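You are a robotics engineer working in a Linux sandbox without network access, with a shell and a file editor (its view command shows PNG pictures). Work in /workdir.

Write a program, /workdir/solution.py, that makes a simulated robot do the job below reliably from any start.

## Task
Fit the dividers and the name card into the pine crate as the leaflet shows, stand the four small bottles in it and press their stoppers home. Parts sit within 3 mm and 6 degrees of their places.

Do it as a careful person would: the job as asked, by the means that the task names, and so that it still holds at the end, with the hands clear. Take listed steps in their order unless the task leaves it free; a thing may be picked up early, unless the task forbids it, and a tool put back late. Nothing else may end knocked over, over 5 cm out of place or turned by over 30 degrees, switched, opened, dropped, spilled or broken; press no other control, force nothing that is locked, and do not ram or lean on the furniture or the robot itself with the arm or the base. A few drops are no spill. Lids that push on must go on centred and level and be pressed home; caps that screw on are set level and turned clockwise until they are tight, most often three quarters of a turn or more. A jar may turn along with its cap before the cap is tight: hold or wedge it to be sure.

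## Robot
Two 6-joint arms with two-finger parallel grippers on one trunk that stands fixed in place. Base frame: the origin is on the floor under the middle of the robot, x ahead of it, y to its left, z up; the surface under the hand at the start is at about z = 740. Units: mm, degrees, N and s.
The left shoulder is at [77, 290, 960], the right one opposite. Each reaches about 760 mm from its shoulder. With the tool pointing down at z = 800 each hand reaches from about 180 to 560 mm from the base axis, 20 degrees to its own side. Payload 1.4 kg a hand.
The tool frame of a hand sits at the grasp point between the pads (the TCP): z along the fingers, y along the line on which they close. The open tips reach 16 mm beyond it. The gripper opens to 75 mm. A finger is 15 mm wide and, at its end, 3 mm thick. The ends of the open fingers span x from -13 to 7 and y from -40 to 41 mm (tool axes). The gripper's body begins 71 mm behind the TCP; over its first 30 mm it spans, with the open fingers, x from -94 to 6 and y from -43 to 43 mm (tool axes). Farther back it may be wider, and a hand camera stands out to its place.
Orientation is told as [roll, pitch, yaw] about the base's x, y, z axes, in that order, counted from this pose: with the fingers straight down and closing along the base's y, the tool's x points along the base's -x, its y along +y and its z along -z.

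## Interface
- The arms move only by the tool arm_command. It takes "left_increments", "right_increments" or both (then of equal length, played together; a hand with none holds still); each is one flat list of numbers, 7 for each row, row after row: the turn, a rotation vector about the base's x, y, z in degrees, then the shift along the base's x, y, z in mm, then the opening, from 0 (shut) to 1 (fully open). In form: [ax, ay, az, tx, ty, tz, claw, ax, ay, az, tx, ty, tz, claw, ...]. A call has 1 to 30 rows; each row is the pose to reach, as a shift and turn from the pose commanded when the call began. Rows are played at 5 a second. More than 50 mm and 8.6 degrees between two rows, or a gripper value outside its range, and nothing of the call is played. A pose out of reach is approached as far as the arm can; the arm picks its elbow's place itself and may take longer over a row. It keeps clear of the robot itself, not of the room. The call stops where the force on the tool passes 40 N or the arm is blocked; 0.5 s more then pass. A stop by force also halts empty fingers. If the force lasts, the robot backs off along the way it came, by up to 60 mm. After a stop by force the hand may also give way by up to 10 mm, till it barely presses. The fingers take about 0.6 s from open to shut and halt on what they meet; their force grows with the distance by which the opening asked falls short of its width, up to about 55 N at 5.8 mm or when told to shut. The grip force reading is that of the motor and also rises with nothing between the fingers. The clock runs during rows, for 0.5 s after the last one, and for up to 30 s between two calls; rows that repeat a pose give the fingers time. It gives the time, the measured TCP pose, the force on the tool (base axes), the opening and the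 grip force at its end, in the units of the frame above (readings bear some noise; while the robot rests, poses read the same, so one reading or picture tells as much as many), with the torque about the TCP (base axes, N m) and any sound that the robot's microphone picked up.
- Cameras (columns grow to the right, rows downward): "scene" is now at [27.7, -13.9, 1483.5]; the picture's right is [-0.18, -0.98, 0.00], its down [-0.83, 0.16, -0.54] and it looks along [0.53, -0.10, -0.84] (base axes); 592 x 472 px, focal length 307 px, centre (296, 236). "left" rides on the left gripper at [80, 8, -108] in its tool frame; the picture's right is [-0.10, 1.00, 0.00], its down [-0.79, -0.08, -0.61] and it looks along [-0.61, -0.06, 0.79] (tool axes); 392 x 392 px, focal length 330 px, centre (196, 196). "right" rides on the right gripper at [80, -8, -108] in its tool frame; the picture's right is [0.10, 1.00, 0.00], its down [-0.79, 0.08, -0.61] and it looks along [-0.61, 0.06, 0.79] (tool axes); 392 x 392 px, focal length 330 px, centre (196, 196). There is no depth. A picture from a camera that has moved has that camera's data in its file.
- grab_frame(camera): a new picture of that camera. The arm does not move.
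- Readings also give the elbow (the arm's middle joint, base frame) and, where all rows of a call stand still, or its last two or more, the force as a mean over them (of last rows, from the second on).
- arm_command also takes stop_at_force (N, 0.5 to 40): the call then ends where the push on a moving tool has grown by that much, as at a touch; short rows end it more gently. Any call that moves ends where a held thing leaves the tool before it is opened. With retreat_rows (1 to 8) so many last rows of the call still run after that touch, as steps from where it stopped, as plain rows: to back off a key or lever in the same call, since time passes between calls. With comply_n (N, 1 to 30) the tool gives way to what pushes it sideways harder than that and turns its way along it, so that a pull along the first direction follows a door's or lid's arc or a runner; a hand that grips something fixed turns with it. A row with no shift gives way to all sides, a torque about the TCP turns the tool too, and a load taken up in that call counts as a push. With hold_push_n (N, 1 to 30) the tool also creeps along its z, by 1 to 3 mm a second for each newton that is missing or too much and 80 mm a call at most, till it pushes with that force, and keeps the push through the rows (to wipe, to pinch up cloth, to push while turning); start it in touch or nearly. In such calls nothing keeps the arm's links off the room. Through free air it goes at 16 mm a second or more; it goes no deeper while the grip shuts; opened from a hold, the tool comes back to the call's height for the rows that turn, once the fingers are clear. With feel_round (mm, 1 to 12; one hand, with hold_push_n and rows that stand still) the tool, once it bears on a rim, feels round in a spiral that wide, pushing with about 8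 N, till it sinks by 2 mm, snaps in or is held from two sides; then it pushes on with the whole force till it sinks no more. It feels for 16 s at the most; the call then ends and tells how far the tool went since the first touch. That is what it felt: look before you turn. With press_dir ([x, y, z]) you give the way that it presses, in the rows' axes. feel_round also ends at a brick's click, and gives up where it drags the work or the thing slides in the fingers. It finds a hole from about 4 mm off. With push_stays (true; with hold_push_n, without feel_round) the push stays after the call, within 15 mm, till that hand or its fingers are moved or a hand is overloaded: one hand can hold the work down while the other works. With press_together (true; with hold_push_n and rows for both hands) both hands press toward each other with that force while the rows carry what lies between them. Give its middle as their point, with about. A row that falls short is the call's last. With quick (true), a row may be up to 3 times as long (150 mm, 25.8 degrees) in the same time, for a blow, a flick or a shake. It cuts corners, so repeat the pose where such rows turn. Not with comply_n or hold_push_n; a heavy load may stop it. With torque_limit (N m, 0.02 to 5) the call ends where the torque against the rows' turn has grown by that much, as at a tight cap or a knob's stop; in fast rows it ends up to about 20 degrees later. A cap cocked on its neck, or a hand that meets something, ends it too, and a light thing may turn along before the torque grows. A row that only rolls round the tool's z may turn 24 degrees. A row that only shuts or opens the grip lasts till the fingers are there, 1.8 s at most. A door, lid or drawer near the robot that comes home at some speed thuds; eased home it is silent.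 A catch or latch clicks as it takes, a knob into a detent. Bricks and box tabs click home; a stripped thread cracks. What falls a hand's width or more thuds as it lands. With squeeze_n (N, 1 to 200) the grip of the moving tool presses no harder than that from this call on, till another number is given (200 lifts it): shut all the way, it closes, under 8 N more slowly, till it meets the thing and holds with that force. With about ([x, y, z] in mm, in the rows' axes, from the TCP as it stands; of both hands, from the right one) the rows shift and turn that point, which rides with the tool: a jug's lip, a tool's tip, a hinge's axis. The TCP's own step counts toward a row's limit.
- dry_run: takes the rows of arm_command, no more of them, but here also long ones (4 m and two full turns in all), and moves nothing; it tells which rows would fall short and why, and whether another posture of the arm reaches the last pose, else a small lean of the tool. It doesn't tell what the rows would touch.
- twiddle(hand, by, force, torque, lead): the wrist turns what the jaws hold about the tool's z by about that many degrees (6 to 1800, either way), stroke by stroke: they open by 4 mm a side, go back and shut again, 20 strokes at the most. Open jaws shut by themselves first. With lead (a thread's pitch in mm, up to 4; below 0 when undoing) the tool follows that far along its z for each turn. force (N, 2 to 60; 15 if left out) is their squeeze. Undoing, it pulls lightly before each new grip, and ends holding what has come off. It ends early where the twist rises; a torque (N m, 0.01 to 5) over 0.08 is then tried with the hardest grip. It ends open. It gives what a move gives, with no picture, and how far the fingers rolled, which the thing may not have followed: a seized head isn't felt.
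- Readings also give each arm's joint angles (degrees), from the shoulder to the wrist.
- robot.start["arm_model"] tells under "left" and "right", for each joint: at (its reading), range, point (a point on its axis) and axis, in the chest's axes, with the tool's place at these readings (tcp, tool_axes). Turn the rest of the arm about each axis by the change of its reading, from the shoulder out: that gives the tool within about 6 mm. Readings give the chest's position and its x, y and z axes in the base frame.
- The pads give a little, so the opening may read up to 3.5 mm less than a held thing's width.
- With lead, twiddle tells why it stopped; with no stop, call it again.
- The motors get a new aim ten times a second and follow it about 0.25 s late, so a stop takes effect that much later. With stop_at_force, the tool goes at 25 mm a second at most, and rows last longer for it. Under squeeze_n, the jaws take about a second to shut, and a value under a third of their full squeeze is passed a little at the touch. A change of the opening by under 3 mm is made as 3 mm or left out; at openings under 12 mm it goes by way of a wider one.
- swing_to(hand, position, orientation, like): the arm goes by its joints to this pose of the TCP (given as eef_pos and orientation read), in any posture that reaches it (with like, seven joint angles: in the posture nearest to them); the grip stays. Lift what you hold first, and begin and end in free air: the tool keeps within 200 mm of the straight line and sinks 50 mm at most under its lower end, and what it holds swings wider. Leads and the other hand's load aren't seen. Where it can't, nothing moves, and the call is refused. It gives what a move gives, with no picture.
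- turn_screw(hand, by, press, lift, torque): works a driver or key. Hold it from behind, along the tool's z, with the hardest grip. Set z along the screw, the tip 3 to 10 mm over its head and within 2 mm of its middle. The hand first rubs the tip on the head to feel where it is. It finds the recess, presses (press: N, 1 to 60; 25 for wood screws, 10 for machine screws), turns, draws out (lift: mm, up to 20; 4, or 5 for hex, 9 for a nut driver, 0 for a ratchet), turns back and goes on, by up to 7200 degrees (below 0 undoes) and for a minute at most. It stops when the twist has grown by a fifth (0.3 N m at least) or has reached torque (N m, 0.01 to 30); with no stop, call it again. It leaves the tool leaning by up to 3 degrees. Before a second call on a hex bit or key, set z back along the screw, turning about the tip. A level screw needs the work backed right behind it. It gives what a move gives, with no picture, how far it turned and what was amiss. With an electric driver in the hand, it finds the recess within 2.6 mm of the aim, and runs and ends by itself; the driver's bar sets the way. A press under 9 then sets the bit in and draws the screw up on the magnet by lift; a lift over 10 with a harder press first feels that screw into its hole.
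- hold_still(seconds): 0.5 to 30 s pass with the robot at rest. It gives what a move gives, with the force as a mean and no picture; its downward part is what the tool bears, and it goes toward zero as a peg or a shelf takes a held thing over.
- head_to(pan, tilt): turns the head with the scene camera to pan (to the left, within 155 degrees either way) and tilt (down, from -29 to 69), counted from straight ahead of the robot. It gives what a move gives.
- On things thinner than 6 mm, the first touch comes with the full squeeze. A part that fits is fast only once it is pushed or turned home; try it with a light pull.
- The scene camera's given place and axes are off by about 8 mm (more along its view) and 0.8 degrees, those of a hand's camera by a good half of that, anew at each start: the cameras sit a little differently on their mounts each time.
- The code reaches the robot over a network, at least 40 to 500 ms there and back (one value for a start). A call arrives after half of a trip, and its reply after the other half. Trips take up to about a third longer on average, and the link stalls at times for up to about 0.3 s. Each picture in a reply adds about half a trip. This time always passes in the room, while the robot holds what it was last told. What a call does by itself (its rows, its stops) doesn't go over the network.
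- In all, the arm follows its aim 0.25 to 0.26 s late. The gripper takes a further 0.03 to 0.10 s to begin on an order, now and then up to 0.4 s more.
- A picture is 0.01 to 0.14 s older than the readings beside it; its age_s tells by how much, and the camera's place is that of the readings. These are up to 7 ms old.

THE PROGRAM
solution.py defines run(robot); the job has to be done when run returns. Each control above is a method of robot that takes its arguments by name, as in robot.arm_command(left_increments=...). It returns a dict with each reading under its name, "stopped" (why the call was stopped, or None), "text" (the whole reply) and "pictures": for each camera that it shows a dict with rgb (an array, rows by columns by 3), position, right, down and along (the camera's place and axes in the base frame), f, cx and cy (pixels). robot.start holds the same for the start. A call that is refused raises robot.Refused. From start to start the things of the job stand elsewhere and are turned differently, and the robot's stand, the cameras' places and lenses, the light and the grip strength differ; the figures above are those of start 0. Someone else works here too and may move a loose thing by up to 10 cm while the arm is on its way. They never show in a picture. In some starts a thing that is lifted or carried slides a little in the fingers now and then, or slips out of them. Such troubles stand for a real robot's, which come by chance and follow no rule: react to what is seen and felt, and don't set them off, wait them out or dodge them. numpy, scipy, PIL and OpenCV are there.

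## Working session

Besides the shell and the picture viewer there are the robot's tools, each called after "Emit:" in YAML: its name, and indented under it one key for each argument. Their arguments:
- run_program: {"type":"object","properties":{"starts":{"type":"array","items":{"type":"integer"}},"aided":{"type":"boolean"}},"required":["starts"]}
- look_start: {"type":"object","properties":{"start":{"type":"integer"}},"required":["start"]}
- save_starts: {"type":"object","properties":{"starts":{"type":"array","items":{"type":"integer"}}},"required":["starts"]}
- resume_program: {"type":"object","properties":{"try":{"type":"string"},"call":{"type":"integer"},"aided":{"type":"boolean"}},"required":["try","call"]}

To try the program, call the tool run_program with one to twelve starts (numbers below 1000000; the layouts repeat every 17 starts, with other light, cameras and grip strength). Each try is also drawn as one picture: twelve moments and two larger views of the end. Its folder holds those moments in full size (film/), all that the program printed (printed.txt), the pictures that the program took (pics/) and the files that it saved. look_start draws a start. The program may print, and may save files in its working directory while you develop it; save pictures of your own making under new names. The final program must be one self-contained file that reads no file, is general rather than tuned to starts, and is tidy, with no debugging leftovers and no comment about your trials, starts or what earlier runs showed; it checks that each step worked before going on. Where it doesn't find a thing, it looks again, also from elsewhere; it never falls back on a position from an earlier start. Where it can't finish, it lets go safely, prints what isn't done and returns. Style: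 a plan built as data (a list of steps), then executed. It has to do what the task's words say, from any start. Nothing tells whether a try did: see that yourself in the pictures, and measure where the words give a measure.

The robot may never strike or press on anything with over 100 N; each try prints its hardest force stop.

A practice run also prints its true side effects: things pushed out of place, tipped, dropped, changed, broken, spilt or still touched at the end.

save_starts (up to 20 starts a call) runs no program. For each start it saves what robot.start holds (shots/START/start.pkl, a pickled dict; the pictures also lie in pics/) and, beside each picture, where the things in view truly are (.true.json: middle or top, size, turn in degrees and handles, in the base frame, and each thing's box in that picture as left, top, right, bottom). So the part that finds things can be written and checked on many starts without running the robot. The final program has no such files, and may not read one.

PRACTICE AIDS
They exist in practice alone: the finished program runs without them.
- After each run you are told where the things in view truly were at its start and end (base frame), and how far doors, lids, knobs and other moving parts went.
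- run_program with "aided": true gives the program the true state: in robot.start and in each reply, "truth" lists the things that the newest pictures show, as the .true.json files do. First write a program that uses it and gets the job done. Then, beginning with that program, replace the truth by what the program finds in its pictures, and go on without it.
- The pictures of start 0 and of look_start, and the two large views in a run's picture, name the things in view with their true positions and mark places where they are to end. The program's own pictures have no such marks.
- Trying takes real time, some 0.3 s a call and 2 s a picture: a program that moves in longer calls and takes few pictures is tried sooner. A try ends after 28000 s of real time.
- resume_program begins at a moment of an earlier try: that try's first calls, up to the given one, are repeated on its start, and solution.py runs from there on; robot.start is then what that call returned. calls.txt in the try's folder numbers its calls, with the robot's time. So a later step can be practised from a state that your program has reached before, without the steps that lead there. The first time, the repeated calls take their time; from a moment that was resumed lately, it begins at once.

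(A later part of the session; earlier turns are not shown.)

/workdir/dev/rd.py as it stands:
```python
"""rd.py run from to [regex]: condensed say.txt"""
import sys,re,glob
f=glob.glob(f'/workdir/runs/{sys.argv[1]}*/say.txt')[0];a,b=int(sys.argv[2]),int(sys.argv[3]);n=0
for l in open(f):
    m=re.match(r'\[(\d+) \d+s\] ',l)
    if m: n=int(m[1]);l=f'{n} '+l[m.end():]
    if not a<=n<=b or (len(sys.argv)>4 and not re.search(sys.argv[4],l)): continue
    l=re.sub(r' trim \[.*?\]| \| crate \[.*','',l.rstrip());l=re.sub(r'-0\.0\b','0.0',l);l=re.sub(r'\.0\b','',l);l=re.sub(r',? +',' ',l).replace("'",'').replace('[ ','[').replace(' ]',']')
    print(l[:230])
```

Emit:
run_program:
  starts: [114,115,116,117,118,119,120,121,122,123,124,125]

```text
start 114: the program ran to its end; ended at 1242 s after 533 calls; force stops 0; side effects: none; picture: runs/020_start114/film.png
truly, at the start (base frame, mm): long divider middle [465.0, 370.0, 786.0], turned -90.0 degrees; short divider middle [555.0, 370.0, 786.0], turned -90.0 degrees; name card middle [385.0, 370.0, 775.0], turned -90.0 degrees; small rhubarb wine bottle middle [479.0, -74.0, 844.0], turned -177.0 degrees; small rhubarb wine bottle middle [542.0, -207.0, 844.0], turned -50.0 degrees; small rhubarb wine bottle middle [573.0, 11.0, 844.0], turned -69.0 degrees; small rhubarb wine bottle middle [602.0, 96.0, 844.0], turned -171.0 degrees; cork stopper middle [358.0, -117.0, 764.0], turned 140.0 degrees; cork stopper middle [518.0, -300.0, 755.0], turned -176.0 degrees; cork stopper middle [357.0, 107.0, 764.0], turned -115.0 degrees; cork stopper middle [413.0, -294.0, 755.0], turned 126.0 degrees; pine bottle crate middle [480.0, 140.0, 784.0], turned -90.0 degrees; green work board middle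 [485.0, 140.0, 752.0], turned -90.0 degrees
truly, at the end (base frame, mm): long divider middle [486.0, 140.0, 794.0], turned 90.0 degrees; short divider middle [485.0, 140.0, 794.0], turned 180.0 degrees; name card middle [415.0, 140.0, 820.0], turned -90.0 degrees; small rhubarb wine bottle middle [516.0, 173.0, 852.0], turned -148.0 degrees; small rhubarb wine bottle middle [454.0, 105.0, 852.0], turned -21.0 degrees; small rhubarb wine bottle middle [456.0, 173.0, 852.0], turned -59.0 degrees; small rhubarb wine bottle middle [516.0, 106.0, 852.0], turned 128.0 degrees; cork stopper middle [516.0, 106.0, 945.0], turned 170.0 degrees; cork stopper middle [454.0, 105.0, 945.0], turned -156.0 degrees; cork stopper middle [516.0, 173.0, 945.0], turned -135.0 degrees; cork stopper middle [456.0, 173.0, 945.0], turned 127.0 degrees
The crate is complete.
calls 534 sim 1242.2 real 1190 cpu 79

start 115: the program ran to its end; ended at 1149 s after 517 calls; force stops 0; side effects: none; picture: runs/020_start115/film.png
truly, at the start (base frame, mm): long divider middle [465.0, 270.0, 786.0], turned -90.0 degrees; short divider middle [555.0, 270.0, 786.0], turned -90.0 degrees; name card middle [385.0, 270.0, 775.0], turned -90.0 degrees; small rhubarb wine bottle middle [349.0, 56.0, 844.0], turned -77.0 degrees; small rhubarb wine bottle middle [620.0, -92.0, 844.0], turned 150.0 degrees; small rhubarb wine bottle middle [524.0, -196.0, 844.0], turned 89.0 degrees; small rhubarb wine bottle middle [600.0, -266.0, 844.0], turned 127.0 degrees; cork stopper middle [400.0, -399.0, 755.0], turned -81.0 degrees; cork stopper middle [380.0, -89.0, 764.0], turned 174.0 degrees; cork stopper middle [341.0, -177.0, 764.0], turned -64.0 degrees; cork stopper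 middle [332.0, -277.0, 764.0], turned -45.0 degrees; pine bottle crate middle [480.0, 40.0, 784.0], turned -90.0 degrees; green work board middle [485.0, 40.0, 752.0], turned -90.0 degrees
truly, at the end (base frame, mm): long divider middle [486.0, 40.0, 794.0], turned -90.0 degrees; short divider middle [485.0, 40.0, 794.0], turned 0.0 degrees; name card middle [415.0, 41.0, 820.0], turned -90.0 degrees; small rhubarb wine bottle middle [516.0, 74.0, 852.0], turned -117.0 degrees; small rhubarb wine bottle middle [456.0, 74.0, 852.0], turned 160.0 degrees; small rhubarb wine bottle middle [514.0, 6.0, 852.0], turned 118.0 degrees; small rhubarb wine bottle middle [455.0, 7.0, 852.0], turned 157.0 degrees; cork stopper middle [455.0, 7.0, 945.0], turned -1.0 degrees; cork stopper middle [516.0, 74.0, 945.0], turned -169.0 degrees; cork stopper middle [514.0, 6.0, 945.0], turned -33.0 degrees; cork stopper middle [456.0, 74.0, 945.0], turned -7.0 degrees
The crate is complete.
calls 518 sim 1149.3 real 1160 cpu 85

start 116: the program ran to its end; ended at 1303 s after 547 calls; force stops 0; side effects: none; picture: runs/020_start116/film.png
truly, at the start (base frame, mm): long divider middle [515.0, 220.0, 786.0], turned -90.0 degrees; short divider middle [605.0, 220.0, 786.0], turned -90.0 degrees; name card middle [435.0, 220.0, 775.0], turned -90.0 degrees; small rhubarb wine bottle middle [381.0, -319.0, 844.0], turned 103.0 degrees; small rhubarb wine bottle middle [409.0, -446.0, 835.0], turned 153.0 degrees; small rhubarb wine bottle middle [662.0, -118.0, 844.0], turned -88.0 degrees; small rhubarb wine bottle middle [654.0, -252.0, 844.0], turned 8.0 degrees; cork stopper middle [380.0, -253.0, 764.0], turned 126.0 degrees; cork stopper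 middle [585.0, -288.0, 764.0], turned 39.0 degrees; cork stopper middle [485.0, -242.0, 764.0], turned -37.0 degrees; cork stopper middle [455.0, -149.0, 764.0], turned 130.0 degrees; pine bottle crate middle [530.0, -10.0, 784.0], turned -90.0 degrees; green work board middle [535.0, -10.0, 752.0], turned -90.0 degrees
truly, at the end (base frame, mm): long divider middle [536.0, -10.0, 794.0], turned -90.0 degrees; short divider middle [536.0, -10.0, 794.0], turned 0.0 degrees; name card middle [465.0, -11.0, 820.0], turned -90.0 degrees; small rhubarb wine bottle middle [567.0, -45.0, 852.0], turned 144.0 degrees; small rhubarb wine bottle middle [507.0, -45.0, 852.0], turned -156.0 degrees; small rhubarb wine bottle middle [567.0, 24.0, 852.0], turned -78.0 degrees; small rhubarb wine bottle middle [507.0, 24.0, 852.0], turned 38.0 degrees; cork stopper middle [567.0, -45.0, 945.0], turned -148.0 degrees; cork stopper middle [507.0, -45.0, 945.0], turned 69.0 degrees; cork stopper middle [507.0, 24.0, 945.0], turned -7.0 degrees; cork stopper middle [567.0, 24.0, 945.0], turned 133.0 degrees
Trouble in 'put in the stopper of the front left bottle': the stopper is not where it was seen
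The crate is complete.
calls 548 sim 1302.8 real 1268 cpu 81

start 117: the program ran to its end; ended at 1165 s after 550 calls; force stops 0; side effects: none; picture: runs/020_start117/film.png
truly, at the start (base frame, mm): long divider middle [515.0, 370.0, 786.0], turned -90.0 degrees; short divider middle [605.0, 370.0, 786.0], turned -90.0 degrees; name card middle [435.0, 370.0, 775.0], turned -90.0 degrees; small rhubarb wine bottle middle [485.0, 23.0, 844.0], turned 11.0 degrees; small rhubarb wine bottle middle [398.0, -230.0, 844.0], turned 131.0 degrees; small rhubarb wine bottle middle [659.0, 128.0, 844.0], turned 147.0 degrees; small rhubarb wine bottle middle [623.0, -236.0, 844.0], turned -166.0 degrees; cork stopper middle [616.0, -3.0, 764.0], turned -74.0 degrees; cork stopper middle [419.0, -46.0, 764.0], turned 21.0 degrees; cork stopper middle [399.0, 37.0, 764.0], turned 150.0 degrees; cork stopper middle [518.0, -81.0, 764.0], turned -47.0 degrees; pine bottle crate middle [530.0, 140.0, 784.0], turned -90.0 degrees; green work board middle [535.0, 140.0, 752.0], turned -90.0 degrees
truly, at the end (base frame, mm): long divider middle [535.0, 140.0, 794.0], turned 90.0 degrees; short divider middle [535.0, 140.0, 794.0], turned 180.0 degrees; name card middle [465.0, 141.0, 820.0], turned -90.0 degrees; small rhubarb wine bottle middle [566.0, 175.0, 852.0], turned 31.0 degrees; small rhubarb wine bottle middle [505.0, 175.0, 852.0], turned -169.0 degrees; small rhubarb wine bottle middle [565.0, 104.0, 852.0], turned 149.0 degrees; small rhubarb wine bottle middle [504.0, 106.0, 852.0], turned -146.0 degrees; cork stopper middle [504.0, 106.0, 945.0], turned -97.0 degrees; cork stopper middle [565.0, 104.0, 945.0], turned 42.0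 degrees; cork stopper middle [566.0, 175.0, 945.0], turned 180.0 degrees; cork stopper middle [505.0, 175.0, 945.0], turned -29.0 degrees
The crate is complete.
calls 551 sim 1165.5 real 1163 cpu 78

start 118: the program ran to its end; ended at 1323 s after 550 calls; force stops 0; side effects: none; picture: runs/020_start118/film.png
truly, at the start (base frame, mm): long divider middle [415.0, 320.0, 786.0], turned -90.0 degrees; short divider middle [505.0, 320.0, 786.0], turned -90.0 degrees; name card middle [335.0, 320.0, 775.0], turned -90.0 degrees; small rhubarb wine bottle middle [286.0, -100.0, 844.0], turned -68.0 degrees; small rhubarb wine bottle middle [474.0, -430.0, 765.0], turned -177.0 degrees; small rhubarb wine bottle middle [277.0, 75.0, 844.0], turned 41.0 degrees; small rhubarb wine bottle middle [476.0, -218.0, 844.0], turned 142.0 degrees; cork stopper middle [389.0, -135.0, 764.0], turned 119.0 degrees; cork stopper middle [392.0, -306.0, 764.0], turned -38.0 degrees; cork stopper middle [282.0, -175.0, 764.0], turned -97.0 degrees; cork stopper middle [321.0, -346.0, 755.0], turned -95.0 degrees; pine bottle crate middle [430.0, 90.0, 784.0], turned -90.0 degrees; green work board middle [435.0, 90.0, 752.0], turned -90.0 degrees
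truly, at the end (base frame, mm): long divider middle [436.0, 90.0, 794.0], turned 90.0 degrees; short divider middle [436.0, 90.0, 794.0], turned 180.0 degrees; name card middle [365.0, 90.0, 820.0], turned -90.0 degrees; small rhubarb wine bottle middle [466.0, 56.0, 852.0], turned -81.0 degrees; small rhubarb wine bottle middle [405.0, 56.0, 852.0], turned 69.0 degrees; small rhubarb wine bottle middle [466.0, 124.0, 852.0], turned 114.0 degrees; small rhubarb wine bottle middle [407.0, 124.0, 852.0], turned -179.0 degrees; cork stopper middle [466.0, 124.0, 945.0], turned 151.0 degrees; cork stopper middle [407.0, 124.0, 945.0], turned 103.0 degrees; cork stopper middle [466.0, 56.0, 945.0], turned -18.0 degrees; cork stopper middle [405.0, 56.0, 945.0], turned -106.0 degrees
The crate is complete.
calls 551 sim 1322.5 real 1323 cpu 86

start 119: the program ran to its end; ended at 1231 s after 552 calls; force stops 0; side effects: none; picture: runs/020_start119/film.png
truly, at the start (base frame, mm): long divider middle [465.0, 270.0, 786.0], turned -90.0 degrees; short divider middle [555.0, 270.0, 786.0], turned -90.0 degrees; name card middle [385.0, 270.0, 775.0], turned -90.0 degrees; small rhubarb wine bottle middle [353.0, -196.0, 844.0], turned 67.0 degrees; small rhubarb wine bottle middle [329.0, -327.0, 844.0], turned -106.0 degrees; small rhubarb wine bottle middle [617.0, -68.0, 844.0], turned -83.0 degrees; small rhubarb wine bottle middle [363.0, 12.0, 844.0], turned -163.0 degrees; cork stopper middle [454.0, -141.0, 764.0], turned -155.0 degrees; cork stopper middle [570.0, -337.0, 764.0], turned -75.0 degrees; cork stopper middle [488.0, -329.0, 764.0], turned -140.0 degrees; cork stopper middle [580.0, -263.0, 764.0], turned 100.0 degrees
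truly, at the end (base frame, mm): long divider middle [486.0, 40.0, 794.0], turned -90.0 degrees; short divider middle [485.0, 40.0, 794.0], turned 0.0 degrees; name card middle [415.0, 41.0, 820.0], turned -90.0 degrees; small rhubarb wine bottle middle [515.0, 75.0, 852.0], turned 137.0 degrees; small rhubarb wine bottle middle [457.0, 5.0, 852.0], turned -66.0 degrees; small rhubarb wine bottle middle [517.0, 7.0, 852.0], turned -73.0 degrees; small rhubarb wine bottle middle [454.0, 75.0, 852.0], turned 148.0 degrees; cork stopper middle [515.0, 75.0, 945.0], turned -134.0 degrees; cork stopper middle [457.0, 5.0, 945.0], turned -25.0 degrees; cork stopper middle [454.0, 75.0, 945.0], turned -90.0 degrees; cork stopper middle [517.0, 7.0, 945.0], turned 130.0 degrees
Trouble in 'put in the stopper of the back right bottle': the stopper is not where it was seen
The crate is complete.
calls 553 sim 1230.9 real 1194 cpu 83

start 120: the program ran to its end; ended at 2227 s after 875 calls; force stops 0; side effects: none; picture: runs/020_start120/film.png
truly, at the start (base frame, mm): long divider middle [515.0, 270.0, 786.0], turned -90.0 degrees; short divider middle [605.0, 270.0, 786.0], turned -90.0 degrees; name card middle [435.0, 270.0, 775.0], turned -90.0 degrees; small rhubarb wine bottle middle [609.0, -189.0, 844.0], turned 137.0 degrees; small rhubarb wine bottle middle [407.0, 69.0, 844.0], turned 144.0 degrees; small rhubarb wine bottle middle [646.0, 8.0, 844.0], turned 74.0 degrees; cork stopper middle [404.0, -395.0, 755.0], turned 65.0 degrees; cork stopper middle [421.0, -330.0, 764.0], turned -15.0 degrees; cork stopper middle [386.0, -158.0, 764.0], turned 135.0 degrees; cork stopper middle [496.0, -97.0, 764.0], turned -137.0 degrees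; pine bottle crate middle [530.0, 40.0, 784.0], turned -90.0 degrees; green work board middle [535.0, 40.0, 752.0], turned -90.0 degrees
truly, at the end (base frame, mm): long divider middle [536.0, 40.0, 794.0], turned -90.0 degrees; short divider middle [536.0, 40.0, 794.0], turned 0.0 degrees; name card middle [465.0, 41.0, 826.0], turned -91.0 degrees; small rhubarb wine bottle middle [505.0, 72.0, 852.0], turned -180.0 degrees; small rhubarb wine bottle middle [566.0, 6.0, 852.0], turned 133.0 degrees; small rhubarb wine bottle middle [506.0, 7.0, 852.0], turned 125.0 degrees; small rhubarb wine bottle middle [565.0, 73.0, 852.0], turned 74.0 degrees; cork stopper middle [506.0, 7.0, 945.0], turned 144.0 degrees; cork stopper middle [505.0, 72.0, 945.0], turned 6.0 degrees; cork stopper middle [566.0, 6.0, 945.0], turned 165.0 degrees; cork stopper middle [565.0, 73.0, 945.0], turned -167.0 degrees
Trouble in 'fit the short divider': the right arm was stopped: stopped in row 8 (right hand): the held thing left the tool; the commanded pose is now the measured one
The crate is complete.
calls 876 sim 2226.5 real 2338 cpu 131

start 121: the program ran to its end; ended at 1419 s after 668 calls; force stops 0; side effects: none; picture: runs/020_start121/film.png
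truly, at the start (base frame, mm): long divider middle [515.0, 370.0, 786.0], turned -90.0 degrees; short divider middle [605.0, 370.0, 786.0], turned -90.0 degrees; name card middle [435.0, 370.0, 775.0], turned -90.0 degrees; small rhubarb wine bottle middle [508.0, -92.0, 844.0], turned 90.0 degrees; small rhubarb wine bottle middle [391.0, -381.0, 765.0], turned 178.0 degrees; small rhubarb wine bottle middle [579.0, -184.0, 844.0], turned -111.0 degrees; small rhubarb wine bottle middle [600.0, -100.0, 844.0], turned -77.0 degrees; cork stopper middle [662.0, 16.0, 764.0], turned -36.0 degrees; cork stopper middle [482.0, -294.0, 755.0], turned -111.0 degrees; cork stopper middle [591.0, -24.0, 764.0], turned -87.0 degrees; cork stopper middle [533.0, -301.0, 755.0], turned -102.0 degrees; pine bottle crate middle [530.0, 140.0, 784.0], turned -90.0 degrees; green work board middle [535.0, 140.0, 752.0], turned -90.0 degrees
truly, at the end (base frame, mm): long divider middle [535.0, 140.0, 794.0], turned 90.0 degrees; short divider middle [535.0, 140.0, 794.0], turned 180.0 degrees; name card middle [465.0, 141.0, 820.0], turned -90.0 degrees; small rhubarb wine bottle middle [566.0, 173.0, 852.0], turned 120.0 degrees; small rhubarb wine bottle middle [504.0, 106.0, 852.0], turned -50.0 degrees; small rhubarb wine bottle middle [505.0, 175.0, 852.0], turned -82.0 degrees; small rhubarb wine bottle middle [564.0, 105.0, 852.0], turned -30.0 degrees; cork stopper middle [564.0, 105.0, 945.0], turned -56.0 degrees; cork stopper middle [505.0, 175.0, 945.0], turned -59.0 degrees; cork stopper middle [566.0, 173.0, 945.0], turned -90.0 degrees; cork stopper middle [504.0, 106.0, 945.0], turned -61.0 degrees
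The crate is complete.
calls 669 sim 1418.9 real 1440 cpu 97

start 122: the program ran to its end; ended at 1631 s after 677 calls; force stops 0; side effects: none; picture: runs/020_start122/film.png
truly, at the start (base frame, mm): long divider middle [415.0, 370.0, 786.0], turned -90.0 degrees; short divider middle [505.0, 370.0, 786.0], turned -90.0 degrees; name card middle [335.0, 370.0, 775.0], turned -90.0 degrees; small rhubarb wine bottle middle [342.0, -130.0, 844.0], turned -165.0 degrees; small rhubarb wine bottle middle [509.0, -178.0, 844.0], turned -161.0 degrees; small rhubarb wine bottle middle [305.0, -255.0, 844.0], turned -112.0 degrees; small rhubarb wine bottle middle [519.0, 2.0, 844.0], turned 131.0 degrees; cork stopper middle [319.0, 95.0, 764.0], turned -6.0 degrees; cork stopper middle [466.0, -278.0, 755.0], turned 41.0 degrees; cork stopper middle [373.0, 7.0, 764.0], turned -83.0 degrees; cork stopper middle [294.0, 44.0, 764.0], turned 109.0 degrees; pine bottle crate middle [430.0, 140.0, 784.0], turned -90.0 degrees; green work board middle [435.0, 140.0, 752.0], turned -90.0 degrees; crate leaflet middle [741.0, 99.0, 873.0], turned -85.0 degrees
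truly, at the end (base frame, mm): long divider middle [436.0, 139.0, 794.0], turned 90.0 degrees; short divider middle [436.0, 140.0, 794.0], turned 180.0 degrees; name card middle [365.0, 139.0, 820.0], turned -90.0 degrees; small rhubarb wine bottle middle [466.0, 106.0, 852.0], turned -155.0 degrees; small rhubarb wine bottle middle [406.0, 174.0, 852.0], turned -112.0 degrees; small rhubarb wine bottle middle [406.0, 104.0, 852.0], turned -23.0 degrees; small rhubarb wine bottle middle [466.0, 173.0, 852.0], turned 140.0 degrees; cork stopper middle [466.0, 173.0, 945.0], turned -56.0 degrees; cork stopper middle [406.0, 104.0, 945.0], turned 92.0 degrees; cork stopper middle [406.0, 174.0, 945.0], turned -102.0 degrees; cork stopper middle [466.0, 106.0, 945.0], turned 139.0 degrees
The crate is complete.
calls 678 sim 1630.9 real 1587 cpu 97

start 123: the program ran to its end; ended at 1280 s after 551 calls; force stops 0; side effects: none; picture: runs/020_start123/film.png
truly, at the start (base frame, mm): long divider middle [465.0, 370.0, 786.0], turned -90.0 degrees; short divider middle [555.0, 370.0, 786.0], turned -90.0 degrees; name card middle [385.0, 370.0, 775.0], turned -90.0 degrees; small rhubarb wine bottle middle [349.0, 81.0, 844.0], turned -81.0 degrees; small rhubarb wine bottle middle [370.0, -299.0, 835.0], turned 65.0 degrees; small rhubarb wine bottle middle [619.0, 65.0, 844.0], turned 79.0 degrees; small rhubarb wine bottle middle [515.0, -142.0, 844.0], turned -67.0 degrees; cork stopper middle [310.0, 7.0, 753.0], turned 144.0 degrees; cork stopper middle [592.0, -13.0, 764.0], turned -101.0 degrees; cork stopper middle [334.0, -132.0, 764.0], turned 63.0 degrees; pine bottle crate middle [480.0, 140.0, 784.0], turned -90.0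 degrees; green work board middle [485.0, 140.0, 752.0], turned -90.0 degrees
truly, at the end (base frame, mm): long divider middle [486.0, 140.0, 794.0], turned 90.0 degrees; short divider middle [485.0, 140.0, 794.0], turned 180.0 degrees; name card middle [415.0, 141.0, 820.0], turned -90.0 degrees; small rhubarb wine bottle middle [517.0, 173.0, 852.0], turned -60.0 degrees; small rhubarb wine bottle middle [455.0, 106.0, 852.0], turned 66.0 degrees; small rhubarb wine bottle middle [516.0, 106.0, 852.0], turned 88.0 degrees; small rhubarb wine bottle middle [456.0, 175.0, 852.0], turned -37.0 degrees; cork stopper middle [455.0, 106.0, 945.0], turned -38.0 degrees; cork stopper middle [516.0, 106.0, 945.0], turned -123.0 degrees; cork stopper middle [456.0, 175.0, 945.0], turned -27.0 degrees; cork stopper middle [517.0, 173.0, 945.0], turned 101.0 degrees
The crate is complete.
calls 552 sim 1279.9 real 1271 cpu 113

start 124: the program ran to its end; ended at 1714 s after 684 calls; force stops 0; side effects: none; picture: runs/020_start124/film.png
truly, at the start (base frame, mm): long divider middle [415.0, 320.0, 786.0], turned -90.0 degrees; short divider middle [505.0, 320.0, 786.0], turned -90.0 degrees; name card middle [335.0, 320.0, 775.0], turned -90.0 degrees; small rhubarb wine bottle middle [298.0, -294.0, 844.0], turned -4.0 degrees; small rhubarb wine bottle middle [499.0, -345.0, 835.0], turned -175.0 degrees; small rhubarb wine bottle middle [562.0, 98.0, 844.0], turned 95.0 degrees; small rhubarb wine bottle middle [397.0, -79.0, 844.0], turned 18.0 degrees; cork stopper middle [436.0, -142.0, 764.0], turned 176.0 degrees; cork stopper middle [286.0, -184.0, 764.0], turned 87.0 degrees; cork stopper middle [300.0, -47.0, 764.0], turned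 95.0 degrees; cork stopper middle [552.0, -227.0, 764.0], turned -49.0 degrees; pine bottle crate middle [430.0, 90.0, 784.0], turned -90.0 degrees; green work board middle [435.0, 90.0, 752.0], turned -90.0 degrees
truly, at the end (base frame, mm): long divider middle [435.0, 90.0, 794.0], turned 90.0 degrees; short divider middle [435.0, 90.0, 794.0], turned 0.0 degrees; name card middle [365.0, 90.0, 820.0], turned -90.0 degrees; small rhubarb wine bottle middle [405.0, 124.0, 852.0], turned 1.0 degrees; small rhubarb wine bottle middle [405.0, 55.0, 852.0], turned -145.0 degrees; small rhubarb wine bottle middle [465.0, 56.0, 852.0], turned 77.0 degrees; small rhubarb wine bottle middle [466.0, 123.0, 852.0], turned 40.0 degrees; cork stopper middle [465.0, 56.0, 945.0], turned -170.0 degrees; cork stopper middle [405.0, 124.0, 945.0], turned 138.0 degrees; cork stopper middle [466.0, 123.0, 945.0], turned 155.0 degrees; cork stopper middle [405.0, 55.0, 945.0], turned -10.0 degrees
The crate is complete.
calls 685 sim 1713.7 real 1685 cpu 95

start 125: the program ran to its end; ended at 1423 s after 615 calls; force stops 0; side effects: none; picture: runs/020_start125/film.png
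truly, at the start (base frame, mm): long divider middle [465.0, 420.0, 786.0], turned -90.0 degrees; short divider middle [555.0, 420.0, 786.0], turned -90.0 degrees; name card middle [385.0, 420.0, 775.0], turned -90.0 degrees; small rhubarb wine bottle middle [349.0, 179.0, 844.0], turned -143.0 degrees; small rhubarb wine bottle middle [347.0, -341.0, 765.0], turned 2.0 degrees; small rhubarb wine bottle middle [618.0, 172.0, 844.0], turned 16.0 degrees; small rhubarb wine bottle middle [580.0, -114.0, 844.0], turned 49.0 degrees; cork stopper middle [348.0, -21.0, 764.0], turned 171.0 degrees; cork stopper middle [366.0, -98.0, 764.0], turned 25.0 degrees; cork stopper middle [522.0, -278.0, 755.0], turned -136.0 degrees; cork stopper middle [336.0, 76.0, 764.0], turned 119.0 degrees; pine bottle crate middle [480.0, 190.0, 784.0], turned -90.0 degrees; green work board middle [485.0, 190.0, 752.0], turned -90.0 degrees
truly, at the end (base frame, mm): long divider middle [485.0, 190.0, 794.0], turned 90.0 degrees; short divider middle [485.0, 190.0, 794.0], turned 180.0 degrees; name card middle [415.0, 190.0, 820.0], turned -90.0 degrees; small rhubarb wine bottle middle [515.0, 223.0, 852.0], turned -133.0 degrees; small rhubarb wine bottle middle [454.0, 156.0, 852.0], turned 153.0 degrees; small rhubarb wine bottle middle [514.0, 156.0, 852.0], turned -64.0 degrees; small rhubarb wine bottle middle [455.0, 224.0, 852.0], turned 57.0 degrees; cork stopper middle [514.0, 156.0, 945.0], turned -158.0 degrees; cork stopper middle [455.0, 224.0, 945.0], turned 65.0 degrees; cork stopper middle [454.0, 156.0, 945.0], turned -77.0 degrees; cork stopper middle [515.0, 223.0, 945.0], turned 149.0 degrees
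Trouble in 'press home the stopper of the front right bottle': the right arm was stopped: stopped in row 7 (right hand): the arm was blocked (hand on something outside); the commanded pose is now the measured one
The crate is complete.
calls 616 sim 1423.2 real 1371 cpu 143
```

```bash
cd /workdir && python3 dev/rd.py 020_start120 55 330 | grep -vE 'survey' | cut -c1-210 | head -150
```

```text
55 gauge [long divider crate] n [[61 100] [168 162]] sup [0.89 0.99] x [[0.3 -0.1 -0.2 -0.6 -1.2 0.3] [0 0 0 -0.2 -0.1 0.1] [-0.1 -0.3 0.1 0.6 -0.3 -1.9]]
55 ===== fit the short divider
55 plan bottle [405. 70. 844.] 0 right tilt 25 [-2. 0. 180.] lean 0 score 41 (array([420. -213. 749.]) 0)
59 gauge [bottle] n [[136]] sup [0.91] x [[0.5 0 0 -3.7 0.9 1.6]]
61 gauge [bottle] n [[137 72]] sup [0.69] x [[0.4 -0.1 0 0.3 1.3 0]]
63 closed 26.6 lag [0.04 -0.69 -0.31] off [-0.03 0.09 -0.09 -0.33 0.45 -0.17]
64 STOPPED stopped in row 8 (right hand): the held thing left the tool; the commanded pose is now the measured one
64 TROUBLE the right arm was stopped: stopped in row 8 (right hand): the held thing left the tool; the commanded pose is now the measured one
64 ===== fit the short divider
67 plan bottle [403. 71. 844.] 0 right tilt 25 [-2. 0. 180.] lean 0 score 41 (array([420. -213. 749.]) 0)
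71 gauge [bottle] n [[136]] sup [0.89] x [[0.4 -0.2 0 -2.3 0.4 1.4]]
73 gauge [bottle] n [[134 142]] sup [0.91] x [[0.1 0 0 0 0.5 -0.1]]
75 closed 26.6 lag [-0.12 -0.07 0.5] off [-0.16 0.16 -0.01 0.55 0.4 0.3]
76 lifted 26.6 [0.12 0.9 -0.33]
77 gauge [bottle] n [[105]] sup [0.91] x [[-0.2 0.5 0.1 -0.4 -0.1 0.5]]
81 gauge [bottle] n [[108]] sup [0.93] x [[0.1 0.1 0 0 -0.1 0]]
83 down lag [1.63 0.82 0.65]
84 down lag [2.1 0.95 2.45]
85 down lag [2.5 -0.04 5.27]
86 release lag [1.7 0.01 4.77]
89 plan short divider [602. 271. 786.] 0 left tilt 40 [-0. -29. 68.] lean 0 score 17 direct
91 gauge [short divider] n [[64]] sup [0.88] x [[0 0.2 -0.1 -0.5 3 -0.8]]
93 gauge [short divider] n [[64 50]] sup [0.77] x [[0 0.1 -0.1 0.1 -0.2 -0.1]]
97 closed 5 lag [0.2 -0.62 0.87] off [4.26 0.29 0.81 1.05 0.5 0.07]
98 lifted 4.7 [-0.04 -0.46 -2.34]
100 gauge [short divider] n [[42]] sup [0.95] x [[0 -1.4 -0.1 -0.6 0.1 2.4]]
102 look right 98 0.93 [-121. -261. 192.]
106 gauge [short divider crate] n [[43 106] [59 117]] sup [0.84 0.99] x [[-0.1 -0.1 0 -0.5 -0.8 -0.7] [0 -0.1 -0.1 -0.2 -0.1 0] [-0.1 -1 0 -1.2 -0.1 0.3]]
112 gauge [short divider crate] calm n [[43 108] [67 108]] sup [0.86 0.97] x [[0 0 -0.1 -0.4 -1.2 0.1] [0 0 0 -0.1 0.1 -0.2] [0 0.1 0 0.1 0 0]]
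112 aim [[-1.6 0.2 -0.6] [-0.7 0.2 -0.2]] lag [0.29 0.05 -0.41]
116 gauge [short divider crate] calm n [[41 101] [67 108]] sup [0.81 0.98] x [[0 0 0 0.1 -0.3 0.3] [0 0 0 0 0.1 -0.1] [0 0 0 0 0 0]]
116 aim [[-0.4 0.1 -0.6] [0.2 0.1 -0.5]] lag [-0.29 0.15 -0.83]
117 pass lag [-0.61 0.23 -0.79] (0 0)
118 pass lag [0.74 -0.27 6.09] (0 0)
119 pass lag [1.02 -0.62 2.35] (0 1.2)
120 pass lag [-0.29 -0.5 1.24] (0 0)
121 land lag [0.75 -0.72 3.36]
121 release lag [0.75 -0.72 3.36]
126 gauge [short divider crate] n [[50 87] [97 140]] sup [0.92 0.95] x [[0.1 0.2 0.2 0.4 1.5 -0.7] [0 -0.1 0 -0.3 -0.3 -0.2] [-0.3 0.2 0.1 -1.6 0.9 -2.5]]
126 ===== fit the name card
126 plan name card [432. 272. 775.] 0 left tilt 20 [-0. -11. 51.] lean 0 score 26 direct
128 gauge [name card] n [[63]] sup [0.97] x [[0 -0.2 -0.3 -0.7 -0.8 -1]]
130 gauge [name card] n [[49 54]] sup [0.82] x [[-0.1 0.5 0.2 -0.3 -1.1 -1.3]]
133 closed 2.5 lag [0.09 0.17 -0.01] off [-0.25 0.26 -0.22 0.04 -0.01 -0.07]
134 lifted 2.5 [0.03 -0.04 -1.71]
136 gauge [name card] n [[55]] sup [0.98] x [[-0.2 -0.1 0.1 0.2 -0.2 0.1]]
138 look right 103 0.93 [-130. -271. 230.]
141 gauge [name card crate] n [[49 54] [61 148]] sup [0.9 0.92] x [[0.3 0 0.2 0.1 1.5 0.4] [0.1 -0.2 0.3 -1.9 1.1 -0.1] [0.1 0.6 -0.1 0.3 0.2 -2]]
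147 gauge [name card crate] calm n [[46 52] [55 142]] sup [0.85 0.99] x [[0 0 0 0.2 0 0.3] [-0.1 0 0 0 -0.3 -0.4] [0 0.2 0 0.2 0 -0.4]]
147 aim [[5.2 -1.2 7.2] [5.5 -1.2 6.3]] lag [5.27 -1.71 6.16]
153 gauge [name card crate] calm n [[50 51] [56 144]] sup [0.89 0.97] x [[0 0 0 -0.2 -0.1 0.3] [0 0 0 0 0.2 -0.2] [0 0.2 0 0.1 0 -0.3]]
153 aim [[3.9 -1 7.9] [4.3 -1 6.4]] lag [4.25 -1.26 6.52]
159 gauge [name card crate] calm n [[47 51] [57 144]] sup [0.86 0.99] x [[0 0 -0.1 -0.6 -0.6 0.5] [0 0 0 0.1 0.1 0.1] [0 -0.1 0 0.2 0 0]]
159 aim [[4 -1.1 8.2] [4.6 -1.1 6.2]] lag [4.87 -0.68 6.77]
165 gauge [name card crate] calm n [[48 50] [57 144]] sup [0.86 0.96] x [[0 0 0 0 -0.2 0] [0 0 -0.1 0 -0.2 -0.2] [0 0 0 0.1 0 -0.1]]
165 aim [[4 -1.2 8.2] [4.6 -1.2 6.1]] lag [4.3 -1.13 7.08]
166 pass lag [4.55 -1.49 19.35] (0 0)
167 pass lag [0.62 1.73 4.21] (0 1.2)
168 land lag [0.54 0.12 6.59]
168 release lag [0.54 0.12 6.59]
173 gauge [name card crate] n [[49 40] [75 162]] sup [0.68 0.96] x [[0.1 -0.2 0 -1 -0.8 -1] [0.1 0.1 -0.1 0.3 0.2 -0.1] [0.3 1 0.1 -0.8 -0.2 -1.4]]
173 ===== fit the name card
173 look left 253 0.87 [-204. 32. 124.]
175 look right 7 0.87 [-7. -272. 123.]
178 gauge [name card crate] n [[11 51] [162 170]] sup [0.49 0.97] x [[-0.1 -0.1 0 -1.3 -0.6 -1.1] [0 -0.1 0.1 0 -0.1 -0.1] [0.1 -0.5 -0.1 0.7 0.6 0]]
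178 plan name card [460. 42. 824.] 1 left tilt 20 [-0. -11. 51.] lean 1 score 23 direct
182 gauge [name card] n [[37]] sup [0.8] x [[0 0.7 0.3 0.6 2.1 -1.3]]
184 gauge [name card] n [[49 32]] sup [0.62] x [[0 -0.2 0.2 0 -0.2 -0.2]]
187 closed 2.5 lag [0.16 0.57 0.07] off [-0.13 0.03 -0.36 -0.48 -0.23 0.26]
188 lifted 2.5 [-0.07 0.12 -1.8]
190 gauge [name card] n [[41]] sup [0.79] x [[0.4 0.9 -0.5 -2.5 0.3 -0.2]]
192 look right 3 0.93 [-238. -215. 59.]
196 gauge [name card crate] n [[43 33] [58 111]] sup [0.56 0.88] x [[0.2 -0.1 0.2 0.3 -0.1 -1.1] [0.2 -0.4 0 -1 -0.4 -2.1] [0 -0.2 -0.1 -0.4 0 1.9]]
202 gauge [name card crate] calm n [[48 30] [57 96]] sup [0.57 0.88] x [[0 0 0 -0.4 -0.8 0.9] [0 0 0 -0.5 0 -0.2] [-0.1 0.1 0 -0.2 0 0.1]]
202 aim [[5.1 -2.7 8] [5.7 -2.8 6.5]] lag [5.73 -1.84 6.39]
208 gauge [name card crate] n [[45 37] [58 103]] sup [0.61 0.91] x [[0 -0.1 0.1 0.3 1.5 0.9] [0.1 -0.1 0.1 0 -0.5 -0.2] [0.1 2.8 0.3 0.9 -0.1 0.3]]
208 aim [[4.5 2.2 6.9] [5.4 2.2 8]] lag [4.53 -2.36 6.81]
214 gauge [name card crate] calm n [[44 38] [59 103]] sup [0.61 0.92] x [[0.1 0 0 0.2 0.3 -0.7] [0 0 0 -0.3 0.2 -0.1] [-0.1 0.5 0 -0.5 0 -0.3]]
214 aim [[4.5 1.3 7.2] [4.7 1.3 6.6]] lag [4.35 0.83 7.05]
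220 gauge [name card crate] calm n [[45 35] [59 102]] sup [0.59 0.93] x [[0 0 0 -0.1 -0.1 -0.1] [0 0 0 0 0.2 0.1] [0 0 0 -0.2 0 -0.1]]
220 aim [[4.5 0.2 7.3] [4.5 0.2 6.6]] lag [4.62 0.47 6.86]
221 pass lag [4.72 -0.37 18.44] (0 0)
222 pass lag [-1.11 -0.43 7.89] (0 1.2)
223 pass lag [0.32 0.45 -2.14] (0 -1.2)
224 land lag [0.93 0.07 3.23]
224 release lag [0.93 0.07 3.23]
229 gauge [name card crate] n [[57 21] [81 102]] sup [0.58 0.93] x [[0.2 0 -0.2 -1.5 -1.4 0.2] [0 -0.1 -0.2 -0.5 0.7 -0.3] [0.3 0.4 -0.1 -1 -0.7 0.7]]
229 ===== fit the name card
229 look left 261 0.93 [-132. 155. 154.]
231 look right 41 0.93 [-121. -223. 179.]
234 gauge [name card crate] n [[28 37] [150 165]] sup [0.47 0.98] x [[0.1 0 -0.1 -1.6 -1.5 -0.6] [0 -0.2 0.2 -1.3 1.7 -0.3] [0.3 0.2 0.2 0.4 -1.3 0.3]]
234 plan name card [460. 40. 823.] 0 left tilt 20 [-0. -11. 51.] lean 0 score 24 direct
238 gauge [name card] n [[34]] sup [0.85] x [[0 0.9 0.1 -0.6 -0.5 0]]
240 gauge [name card] n [[34 46]] sup [0.71] x [[0.1 -0.2 -0.1 0.2 -1.4 -1.1]]
243 closed 2.5 lag [0.74 0.18 0.08] off [-0.03 -0.02 -0.47 -0.17 -0.93 0.16]
244 lifted 2.5 [0.1 1.09 -0.08]
246 gauge [name card] n [[46]] sup [0.87] x [[0.4 0.9 -0.4 -1 0.2 0.4]]
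248 look right 2 0.87 [6. -284. 139.]
251 gauge [name card crate] n [[48 54] [57 181]] sup [0.84 0.96] x [[0.1 0.1 0.1 0.7 0.9 -0.4] [0 -0.1 0.1 -0.4 -0.2 -0.9] [-0.2 -0.1 0.1 0.9 -0.1 -1]]
257 gauge [name card crate] calm n [[46 41] [56 171]] sup [0.72 0.98] x [[0 0 0 0 0 0.2] [0 0 0.1 -0.2 0.5 0.4] [0 0.2 0 0 0 -0.3]]
257 aim [[5.2 -0.4 8.7] [5.2 -0.4 8.2]] lag [5.18 -0.69 7.94]
263 gauge [name card crate] calm n [[46 45] [55 171]] sup [0.75 0.98] x [[0 0 0 0.1 -0.3 0] [0 0 0 0 0.2 0] [0 0.3 0 -0.2 0 0.2]]
263 aim [[5.1 -1.2 8.6] [5.4 -1.2 7.6]] lag [5.13 -0.89 8.08]
269 gauge [name card crate] n [[49 52] [55 171]] sup [0.86 0.98] x [[0.1 -0.1 0.1 -0.7 -0.6 0.1] [0 0 0.1 0.1 0.2 -0.2] [0.2 3.3 -0.1 1.2 0.2 -1.3]]
269 aim [[4.7 2.4 8] [4.8 2.4 10.2]] lag [5.34 -1.6 7.71]
275 gauge [name card crate] calm n [[43 52] [58 176]] sup [0.81 0.88] x [[0 0 0 0.3 0.2 -0.2] [0 0 0 0.2 -0.1 0.3] [0 0.2 0 0.1 0 -0.1]]
275 aim [[4.2 0.7 7.6] [4.3 0.7 6.7]] lag [3.89 0.12 7.44]
276 pass lag [4.27 -0.06 18.84] (0 0)
277 pass lag [-1.77 0.84 8.27] (0 1.2)
278 pass lag [-1.47 1.66 8.37] (0 -1.2)
279 pass lag [-0.45 1.47 1.34] (1.2 0)
280 land lag [1.34 1.91 7.26]
280 release lag [1.34 1.91 7.26]
285 gauge [name card crate] n [[49 53] [81 180]] sup [0.77 0.94] x [[0.1 -0.1 -0.1 -2.1 -0.4 0.6] [0 0 -0.1 -0.1 0.3 0] [0.5 0.5 -0.4 -1.3 -0.8 -1.7]]
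285 ===== fit the name card
285 look left 279 0.87 [-193. 3. 124.]
287 look right 16 0.93 [-147. -232. 171.]
290 gauge [name card crate] n [[10 30] [167 162]] sup [0.31 0.98] x [[-0.1 0 0 -1.2 0 -1.3] [0 -0.2 0.1 -0.8 -0.1 -0.9] [0.4 0.4 0 0.2 -3.7 1.1]]
290 plan name card [460. 42. 825.] 0 left tilt 20 [-0. -11. 51.] lean 0 score 23 direct
294 gauge [name card] n [[33]] sup [0.82] x [[0.1 1.1 -0.1 0.7 -0.8 -0.7]]
296 gauge [name card] n [[34 43]] sup [0.71] x [[0.1 0.3 0 -0.3 0.5 0.6]]
299 closed 2.9 lag [0.17 -0.08 -1.17] off [-0.18 -0.06 -0.24 -0.37 -0.17 -1.1]
300 lifted 2.9 [0.55 -0.54 0.11]
302 gauge [name card] n [[37]] sup [0.73] x [[0.3 0.2 -0.4 -2.3 0.3 0.4]]
304 look right 4 0.93 [-183. -248. 115.]
307 gauge [name card crate] n [[39 40] [72 114]] sup [0.62 0.97] x [[0.3 0 0 -1.2 -1.3 -0.7] [0 -0.2 0 -0.7 0.1 -1.3] [0.1 1.6 -0.2 -1.4 0.1 -0.1]]
312 gauge [name card crate] calm n [[40 43] [66 116]] sup [0.66 0.96] x [[0 0 0 0.6 0 -0.7] [0 0 0 -0.1 0.1 0] [0 0.4 0 -0.2 0 0.2]]
312 aim [[0.4 0.5 -0.5] [0.8 0.5 -0.1]] lag [0.07 0.39 0.4]
313 pass lag [-0.15 -0.24 0.97] (0 0)
314 land lag [0.67 -0.87 5.71]
314 release lag [0.67 -0.87 5.71]
319 gauge [name card crate] n [[39 34] [77 125]] sup [0.62 0.96] x [[0 -0.1 0 -0.9 -0.3 0.4] [0 -0.1 0.1 0 -0.2 0] [0.3 0.5 0 -0.9 -0.5 0.5]]
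319 ===== fit the name card
319 look left 257 0.93 [-164. 133. 114.]
321 look right 49 0.93 [-135. -202. 180.]
324 gauge [name card crate] n [[21 35] [126 150]] sup [0.4 0.96] x [[0 -0.1 -0.2 -1.9 -1.5 -1] [0 -0.1 0.4 -1.3 1.8 -0.3] [0 -0.2 0 -1.2 -0.1 0.2]]
324 plan name card [460. 40. 825.] 0 left tilt 20 [-0. -11. 51.] lean 0 score 24 direct
328 gauge [name card] n [[55]] sup [0.87] x [[0 0.2 -0.3 0.5 1.2 -0.3]]
330 gauge [name card] n [[47 43]] sup [0.68] x [[0 -0.1 0 0.2 -0.4 -0.6]]
```

View /workdir/runs/020_start120/film.png

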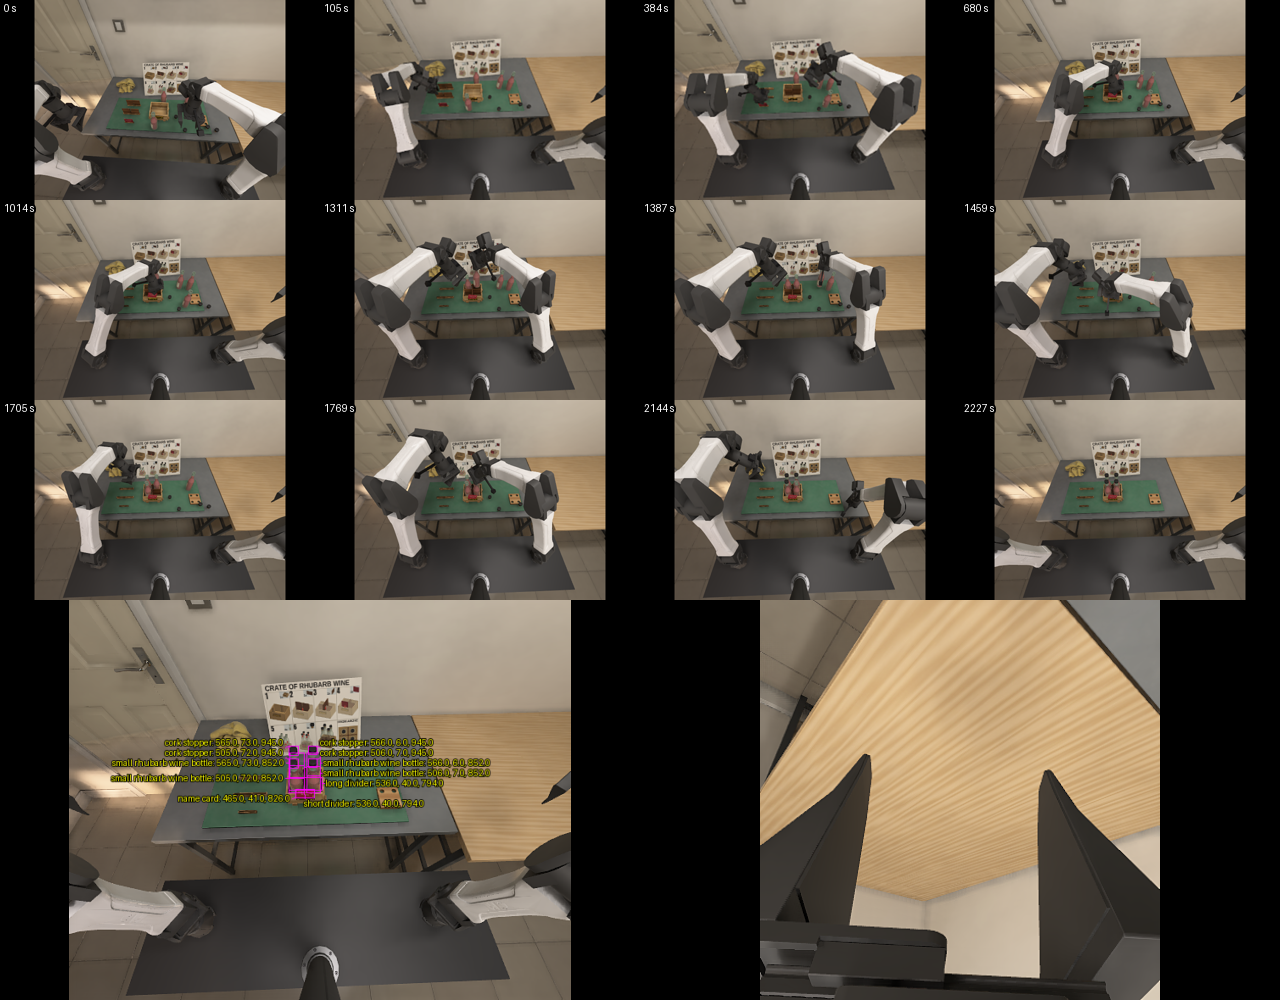

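```bash
cd /workdir && python3 dev/rd.py 020_start120 331 460 | grep -vE 'survey|look' | cut -c1-170 | head -60; python3 - <<'EOF'
import cv2,numpy as np
ims=[cv2.imread(f'/workdir/runs/020_start120/dbg/{n}.jpg') for n in (141,147,173,178,312,319)]
o=np.vstack([np.hstack(ims[k:k+2]) for k in (0,2,4)]);o=cv2.resize(o,None,fx=.62,fy=.62,interpolation=cv2.INTER_AREA)
cv2.imwrite('/workdir/v/a.png',o)
EOF
```

```text
334 closed 2.9 lag [0.53 -0.06 -0.98] off [0.02 0.17 -0.27 -0.15 -0.68 -1.02]
335 lifted 2.9 [-0.29 0.05 -0.55]
337 gauge [name card] n [[43]] sup [0.8] x [[0.3 0.1 -0.4 -0.8 0.2 0.5]]
343 gauge [name card crate] n [[44 46] [69 108]] sup [0.66 0.93] x [[0.2 0 0.2 -0.9 -0.5 -1.1] [0.1 -0.3 0.1 -0.2 -0.5 -1.3] [-0.2 1.9 0.1 0.2 0 1]]
349 gauge [name card crate] calm n [[42 41] [70 109]] sup [0.62 0.92] x [[0 0 0 0.1 -0.1 0.2] [0 0 0.1 -0.3 0.2 0] [0.1 -0.1 0 0.2 0 0]]
349 aim [[-0.3 -0.1 1.6] [0.3 -0.1 1.5]] lag [-0.13 -0.08 1.34]
350 pass lag [-0.02 -0.08 -1.08] (0 0)
351 land lag [0.64 -0.44 4.77]
351 release lag [0.64 -0.44 4.77]
356 gauge [name card crate] n [[50 32] [78 108]] sup [0.61 0.91] x [[0 -0.1 -0.1 -0.6 -0.1 0.4] [0 0 0.2 0.1 -0.2 -0.2] [-0.1 0.3 0 -1 -0.4 0.4]]
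356 ===== fit the name card
361 gauge [name card crate] n [[26 42] [153 171]] sup [0.47 0.98] x [[0 0 0.1 -0.9 0.2 -1.3] [0 -0.2 0.3 -0.9 2.1 0.2] [0.3 0.2 -0.1 0.5 -0.5 1.4]]
361 plan name card [460. 41. 825.] 0 left tilt 20 [-0. -11. 51.] lean 0 score 24 direct
365 gauge [name card] n [[32]] sup [0.82] x [[0 0.9 0.1 0.6 -0.2 -0.5]]
367 gauge [name card] n [[32 34]] sup [0.61] x [[0 0.2 -0.1 -0.2 0.8 1]]
370 closed 2.5 lag [0.25 0.38 -1.01] off [-0.3 0.09 -0.36 -0.64 -0.22 -0.84]
371 lifted 2.5 [-0.58 0.41 -1.29]
373 gauge [name card] n [[44]] sup [0.83] x [[0.3 0.2 -0.4 -0.8 0.2 0.7]]
378 gauge [name card crate] n [[42 39] [66 162]] sup [0.7 0.96] x [[0.2 0.1 0.3 -0.2 0.3 -0.6] [0.1 -0.2 0.3 -0.6 -0.3 -1.8] [-0.1 2.4 0.1 -0.6 0 -1.4]]
383 gauge [name card crate] calm n [[40 41] [64 162]] sup [0.72 0.96] x [[0 0 0 0 -0.2 0] [0 0 0 0.1 0.1 0] [0 0.2 0 -0.1 0 0]]
383 aim [[0 0.4 -0.2] [0.4 0.4 -0.1]] lag [0.2 0.59 -0.18]
384 pass lag [2.02 -2.36 11.09] (0 0)
385 pass lag [0.53 -0.75 1.9] (0 1.2)
386 land lag [0.75 0.37 7.19]
386 release lag [0.75 0.37 7.19]
391 gauge [name card crate] n [[37 47] [71 173]] sup [0.72 0.95] x [[0 -0.2 0 -1.3 -1.6 -0.6] [0 0 0.1 -0.1 -0.2 0] [0 0.2 -0.2 -0.5 -0.8 -0.8]]
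391 ===== fit the name card
396 gauge [name card crate] n [[26 28] [149 119]] sup [0.38 0.96] x [[0 0 -0.1 -1.7 -1.5 -1] [0 -0.2 0.3 -0.1 -0.4 -1.1] [0.7 0.1 0 -0.3 -0.4 1.1]]
396 plan name card [461. 41. 825.] 0 left tilt 20 [-0. -11. 51.] lean 0 score 24 direct
401 gauge [name card] n [[52]] sup [0.8] x [[0.1 -0.1 -0.4 0.1 0.5 -0.8]]
403 gauge [name card] n [[52 46]] sup [0.73] x [[0.2 -0.1 0.1 0.2 -1.1 -1]]
406 closed 2.9 lag [0.65 -0.28 0.53] off [-0.14 0.17 -0.18 0.57 -0.63 0.33]
407 lifted 2.9 [-0.29 0.34 -0.44]
409 gauge [name card] n [[44]] sup [0.85] x [[0.3 0 -0.4 -1.3 0.2 0.5]]
414 gauge [name card crate] n [[47 43] [68 141]] sup [0.73 0.96] x [[0 0 0.2 -1.3 -0.7 -1] [0.1 -0.2 0.1 -0.2 -0.5 -0.9] [-0.2 1.1 0.1 -1.3 -0.1 0.6]]
419 gauge [name card crate] calm n [[49 46] [68 142]] sup [0.79 0.96] x [[0 0 0.1 0.7 0.1 -0.4] [0 0.1 0.1 0 0.4 -0.2] [0 0.2 0.1 0 0 0.4]]
419 aim [[0.8 0.8 -0.2] [1.3 0.8 0.1]] lag [0.4 0.6 0.67]
423 gauge [name card crate] calm n [[47 39] [68 143]] sup [0.7 0.96] x [[0 0 0 0.3 0.2 -0.1] [0 0 0 0 -0.1 0] [0 0.1 0 0.1 0 -0.2]]
423 aim [[-0.3 0.6 -0.7] [0.1 0.6 -0.6]] lag [-0.45 0.11 -0.69]
424 pass lag [0.24 -1.01 -0.19] (0 0)
425 land lag [1.33 -0.17 3.35]
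425 release lag [1.33 -0.17 3.35]
430 gauge [name card crate] n [[52 46] [68 153]] sup [0.72 0.92] x [[0 -0.1 0 -0.9 -1.9 -0.2] [0 -0.1 0.1 -0.4 -0.1 -0.1] [0.1 0.6 0.1 -1.3 -0.2 0.4]]
430 ===== fit the name card
435 gauge [name card crate] n [[19 46] [152 169]] sup [0.47 0.98] x [[-0.1 0.1 0 -1.7 -1.3 -0.9] [0 -0.2 0.2 -0.2 -0.1 -0.3] [0.4 0.2 0.1 -0.3 -1 -0.5]]
435 ===== stand the back left bottle in the crate
435 plan bottle [643. 9. 844.] 0 left tilt 60 [-2. 0. 179.] lean 0 score 38 direct
438 gauge [bottle] n [[84]] sup [0.86] x [[-0.1 0.4 0 -2 3.1 -0.5]]
440 gauge [bottle] n [[83 65]] sup [0.74] x [[0 0 0 -0.8 0.3 0.1]]
445 closed 25.9 lag [0.22 -0.42 -1.51] off [-0.05 0.18 -0.49 -0.83 -0.99 -1.59]
446 lifted 25.9 [0.95 0.69 -0.13]
447 gauge [bottle] n [[68]] sup [0.85] x [[0.2 0.6 -0.4 -1.6 0 2.4]]
453 gauge [bottle crate] n [[67 92 0] [0 149 0]] sup [0.82 0.99] x [[0 -0.1 0 -0.3 1.4 -1.9] [0 -0.2 0.3 -0.8 1.8 -0.2] [0 0 0 0 0 0] [0 -0.2 -0.1 0.3 0.1 -0.3]]
460 gauge [bottle crate] calm n [[62 96 0] [0 141 0]] sup [0.8 1.] x [[0 0 0 -0.1 0 -0.3] [0 0 0 0 -0.1 -0.1] [0 0 0 0 0 0] [0.1 -0.1 -0.1 0.1 0 -0.1]]
460 aim [[-0.2 -0.4 -0.6]] lag [-0.29 0.2 -0.28]
```

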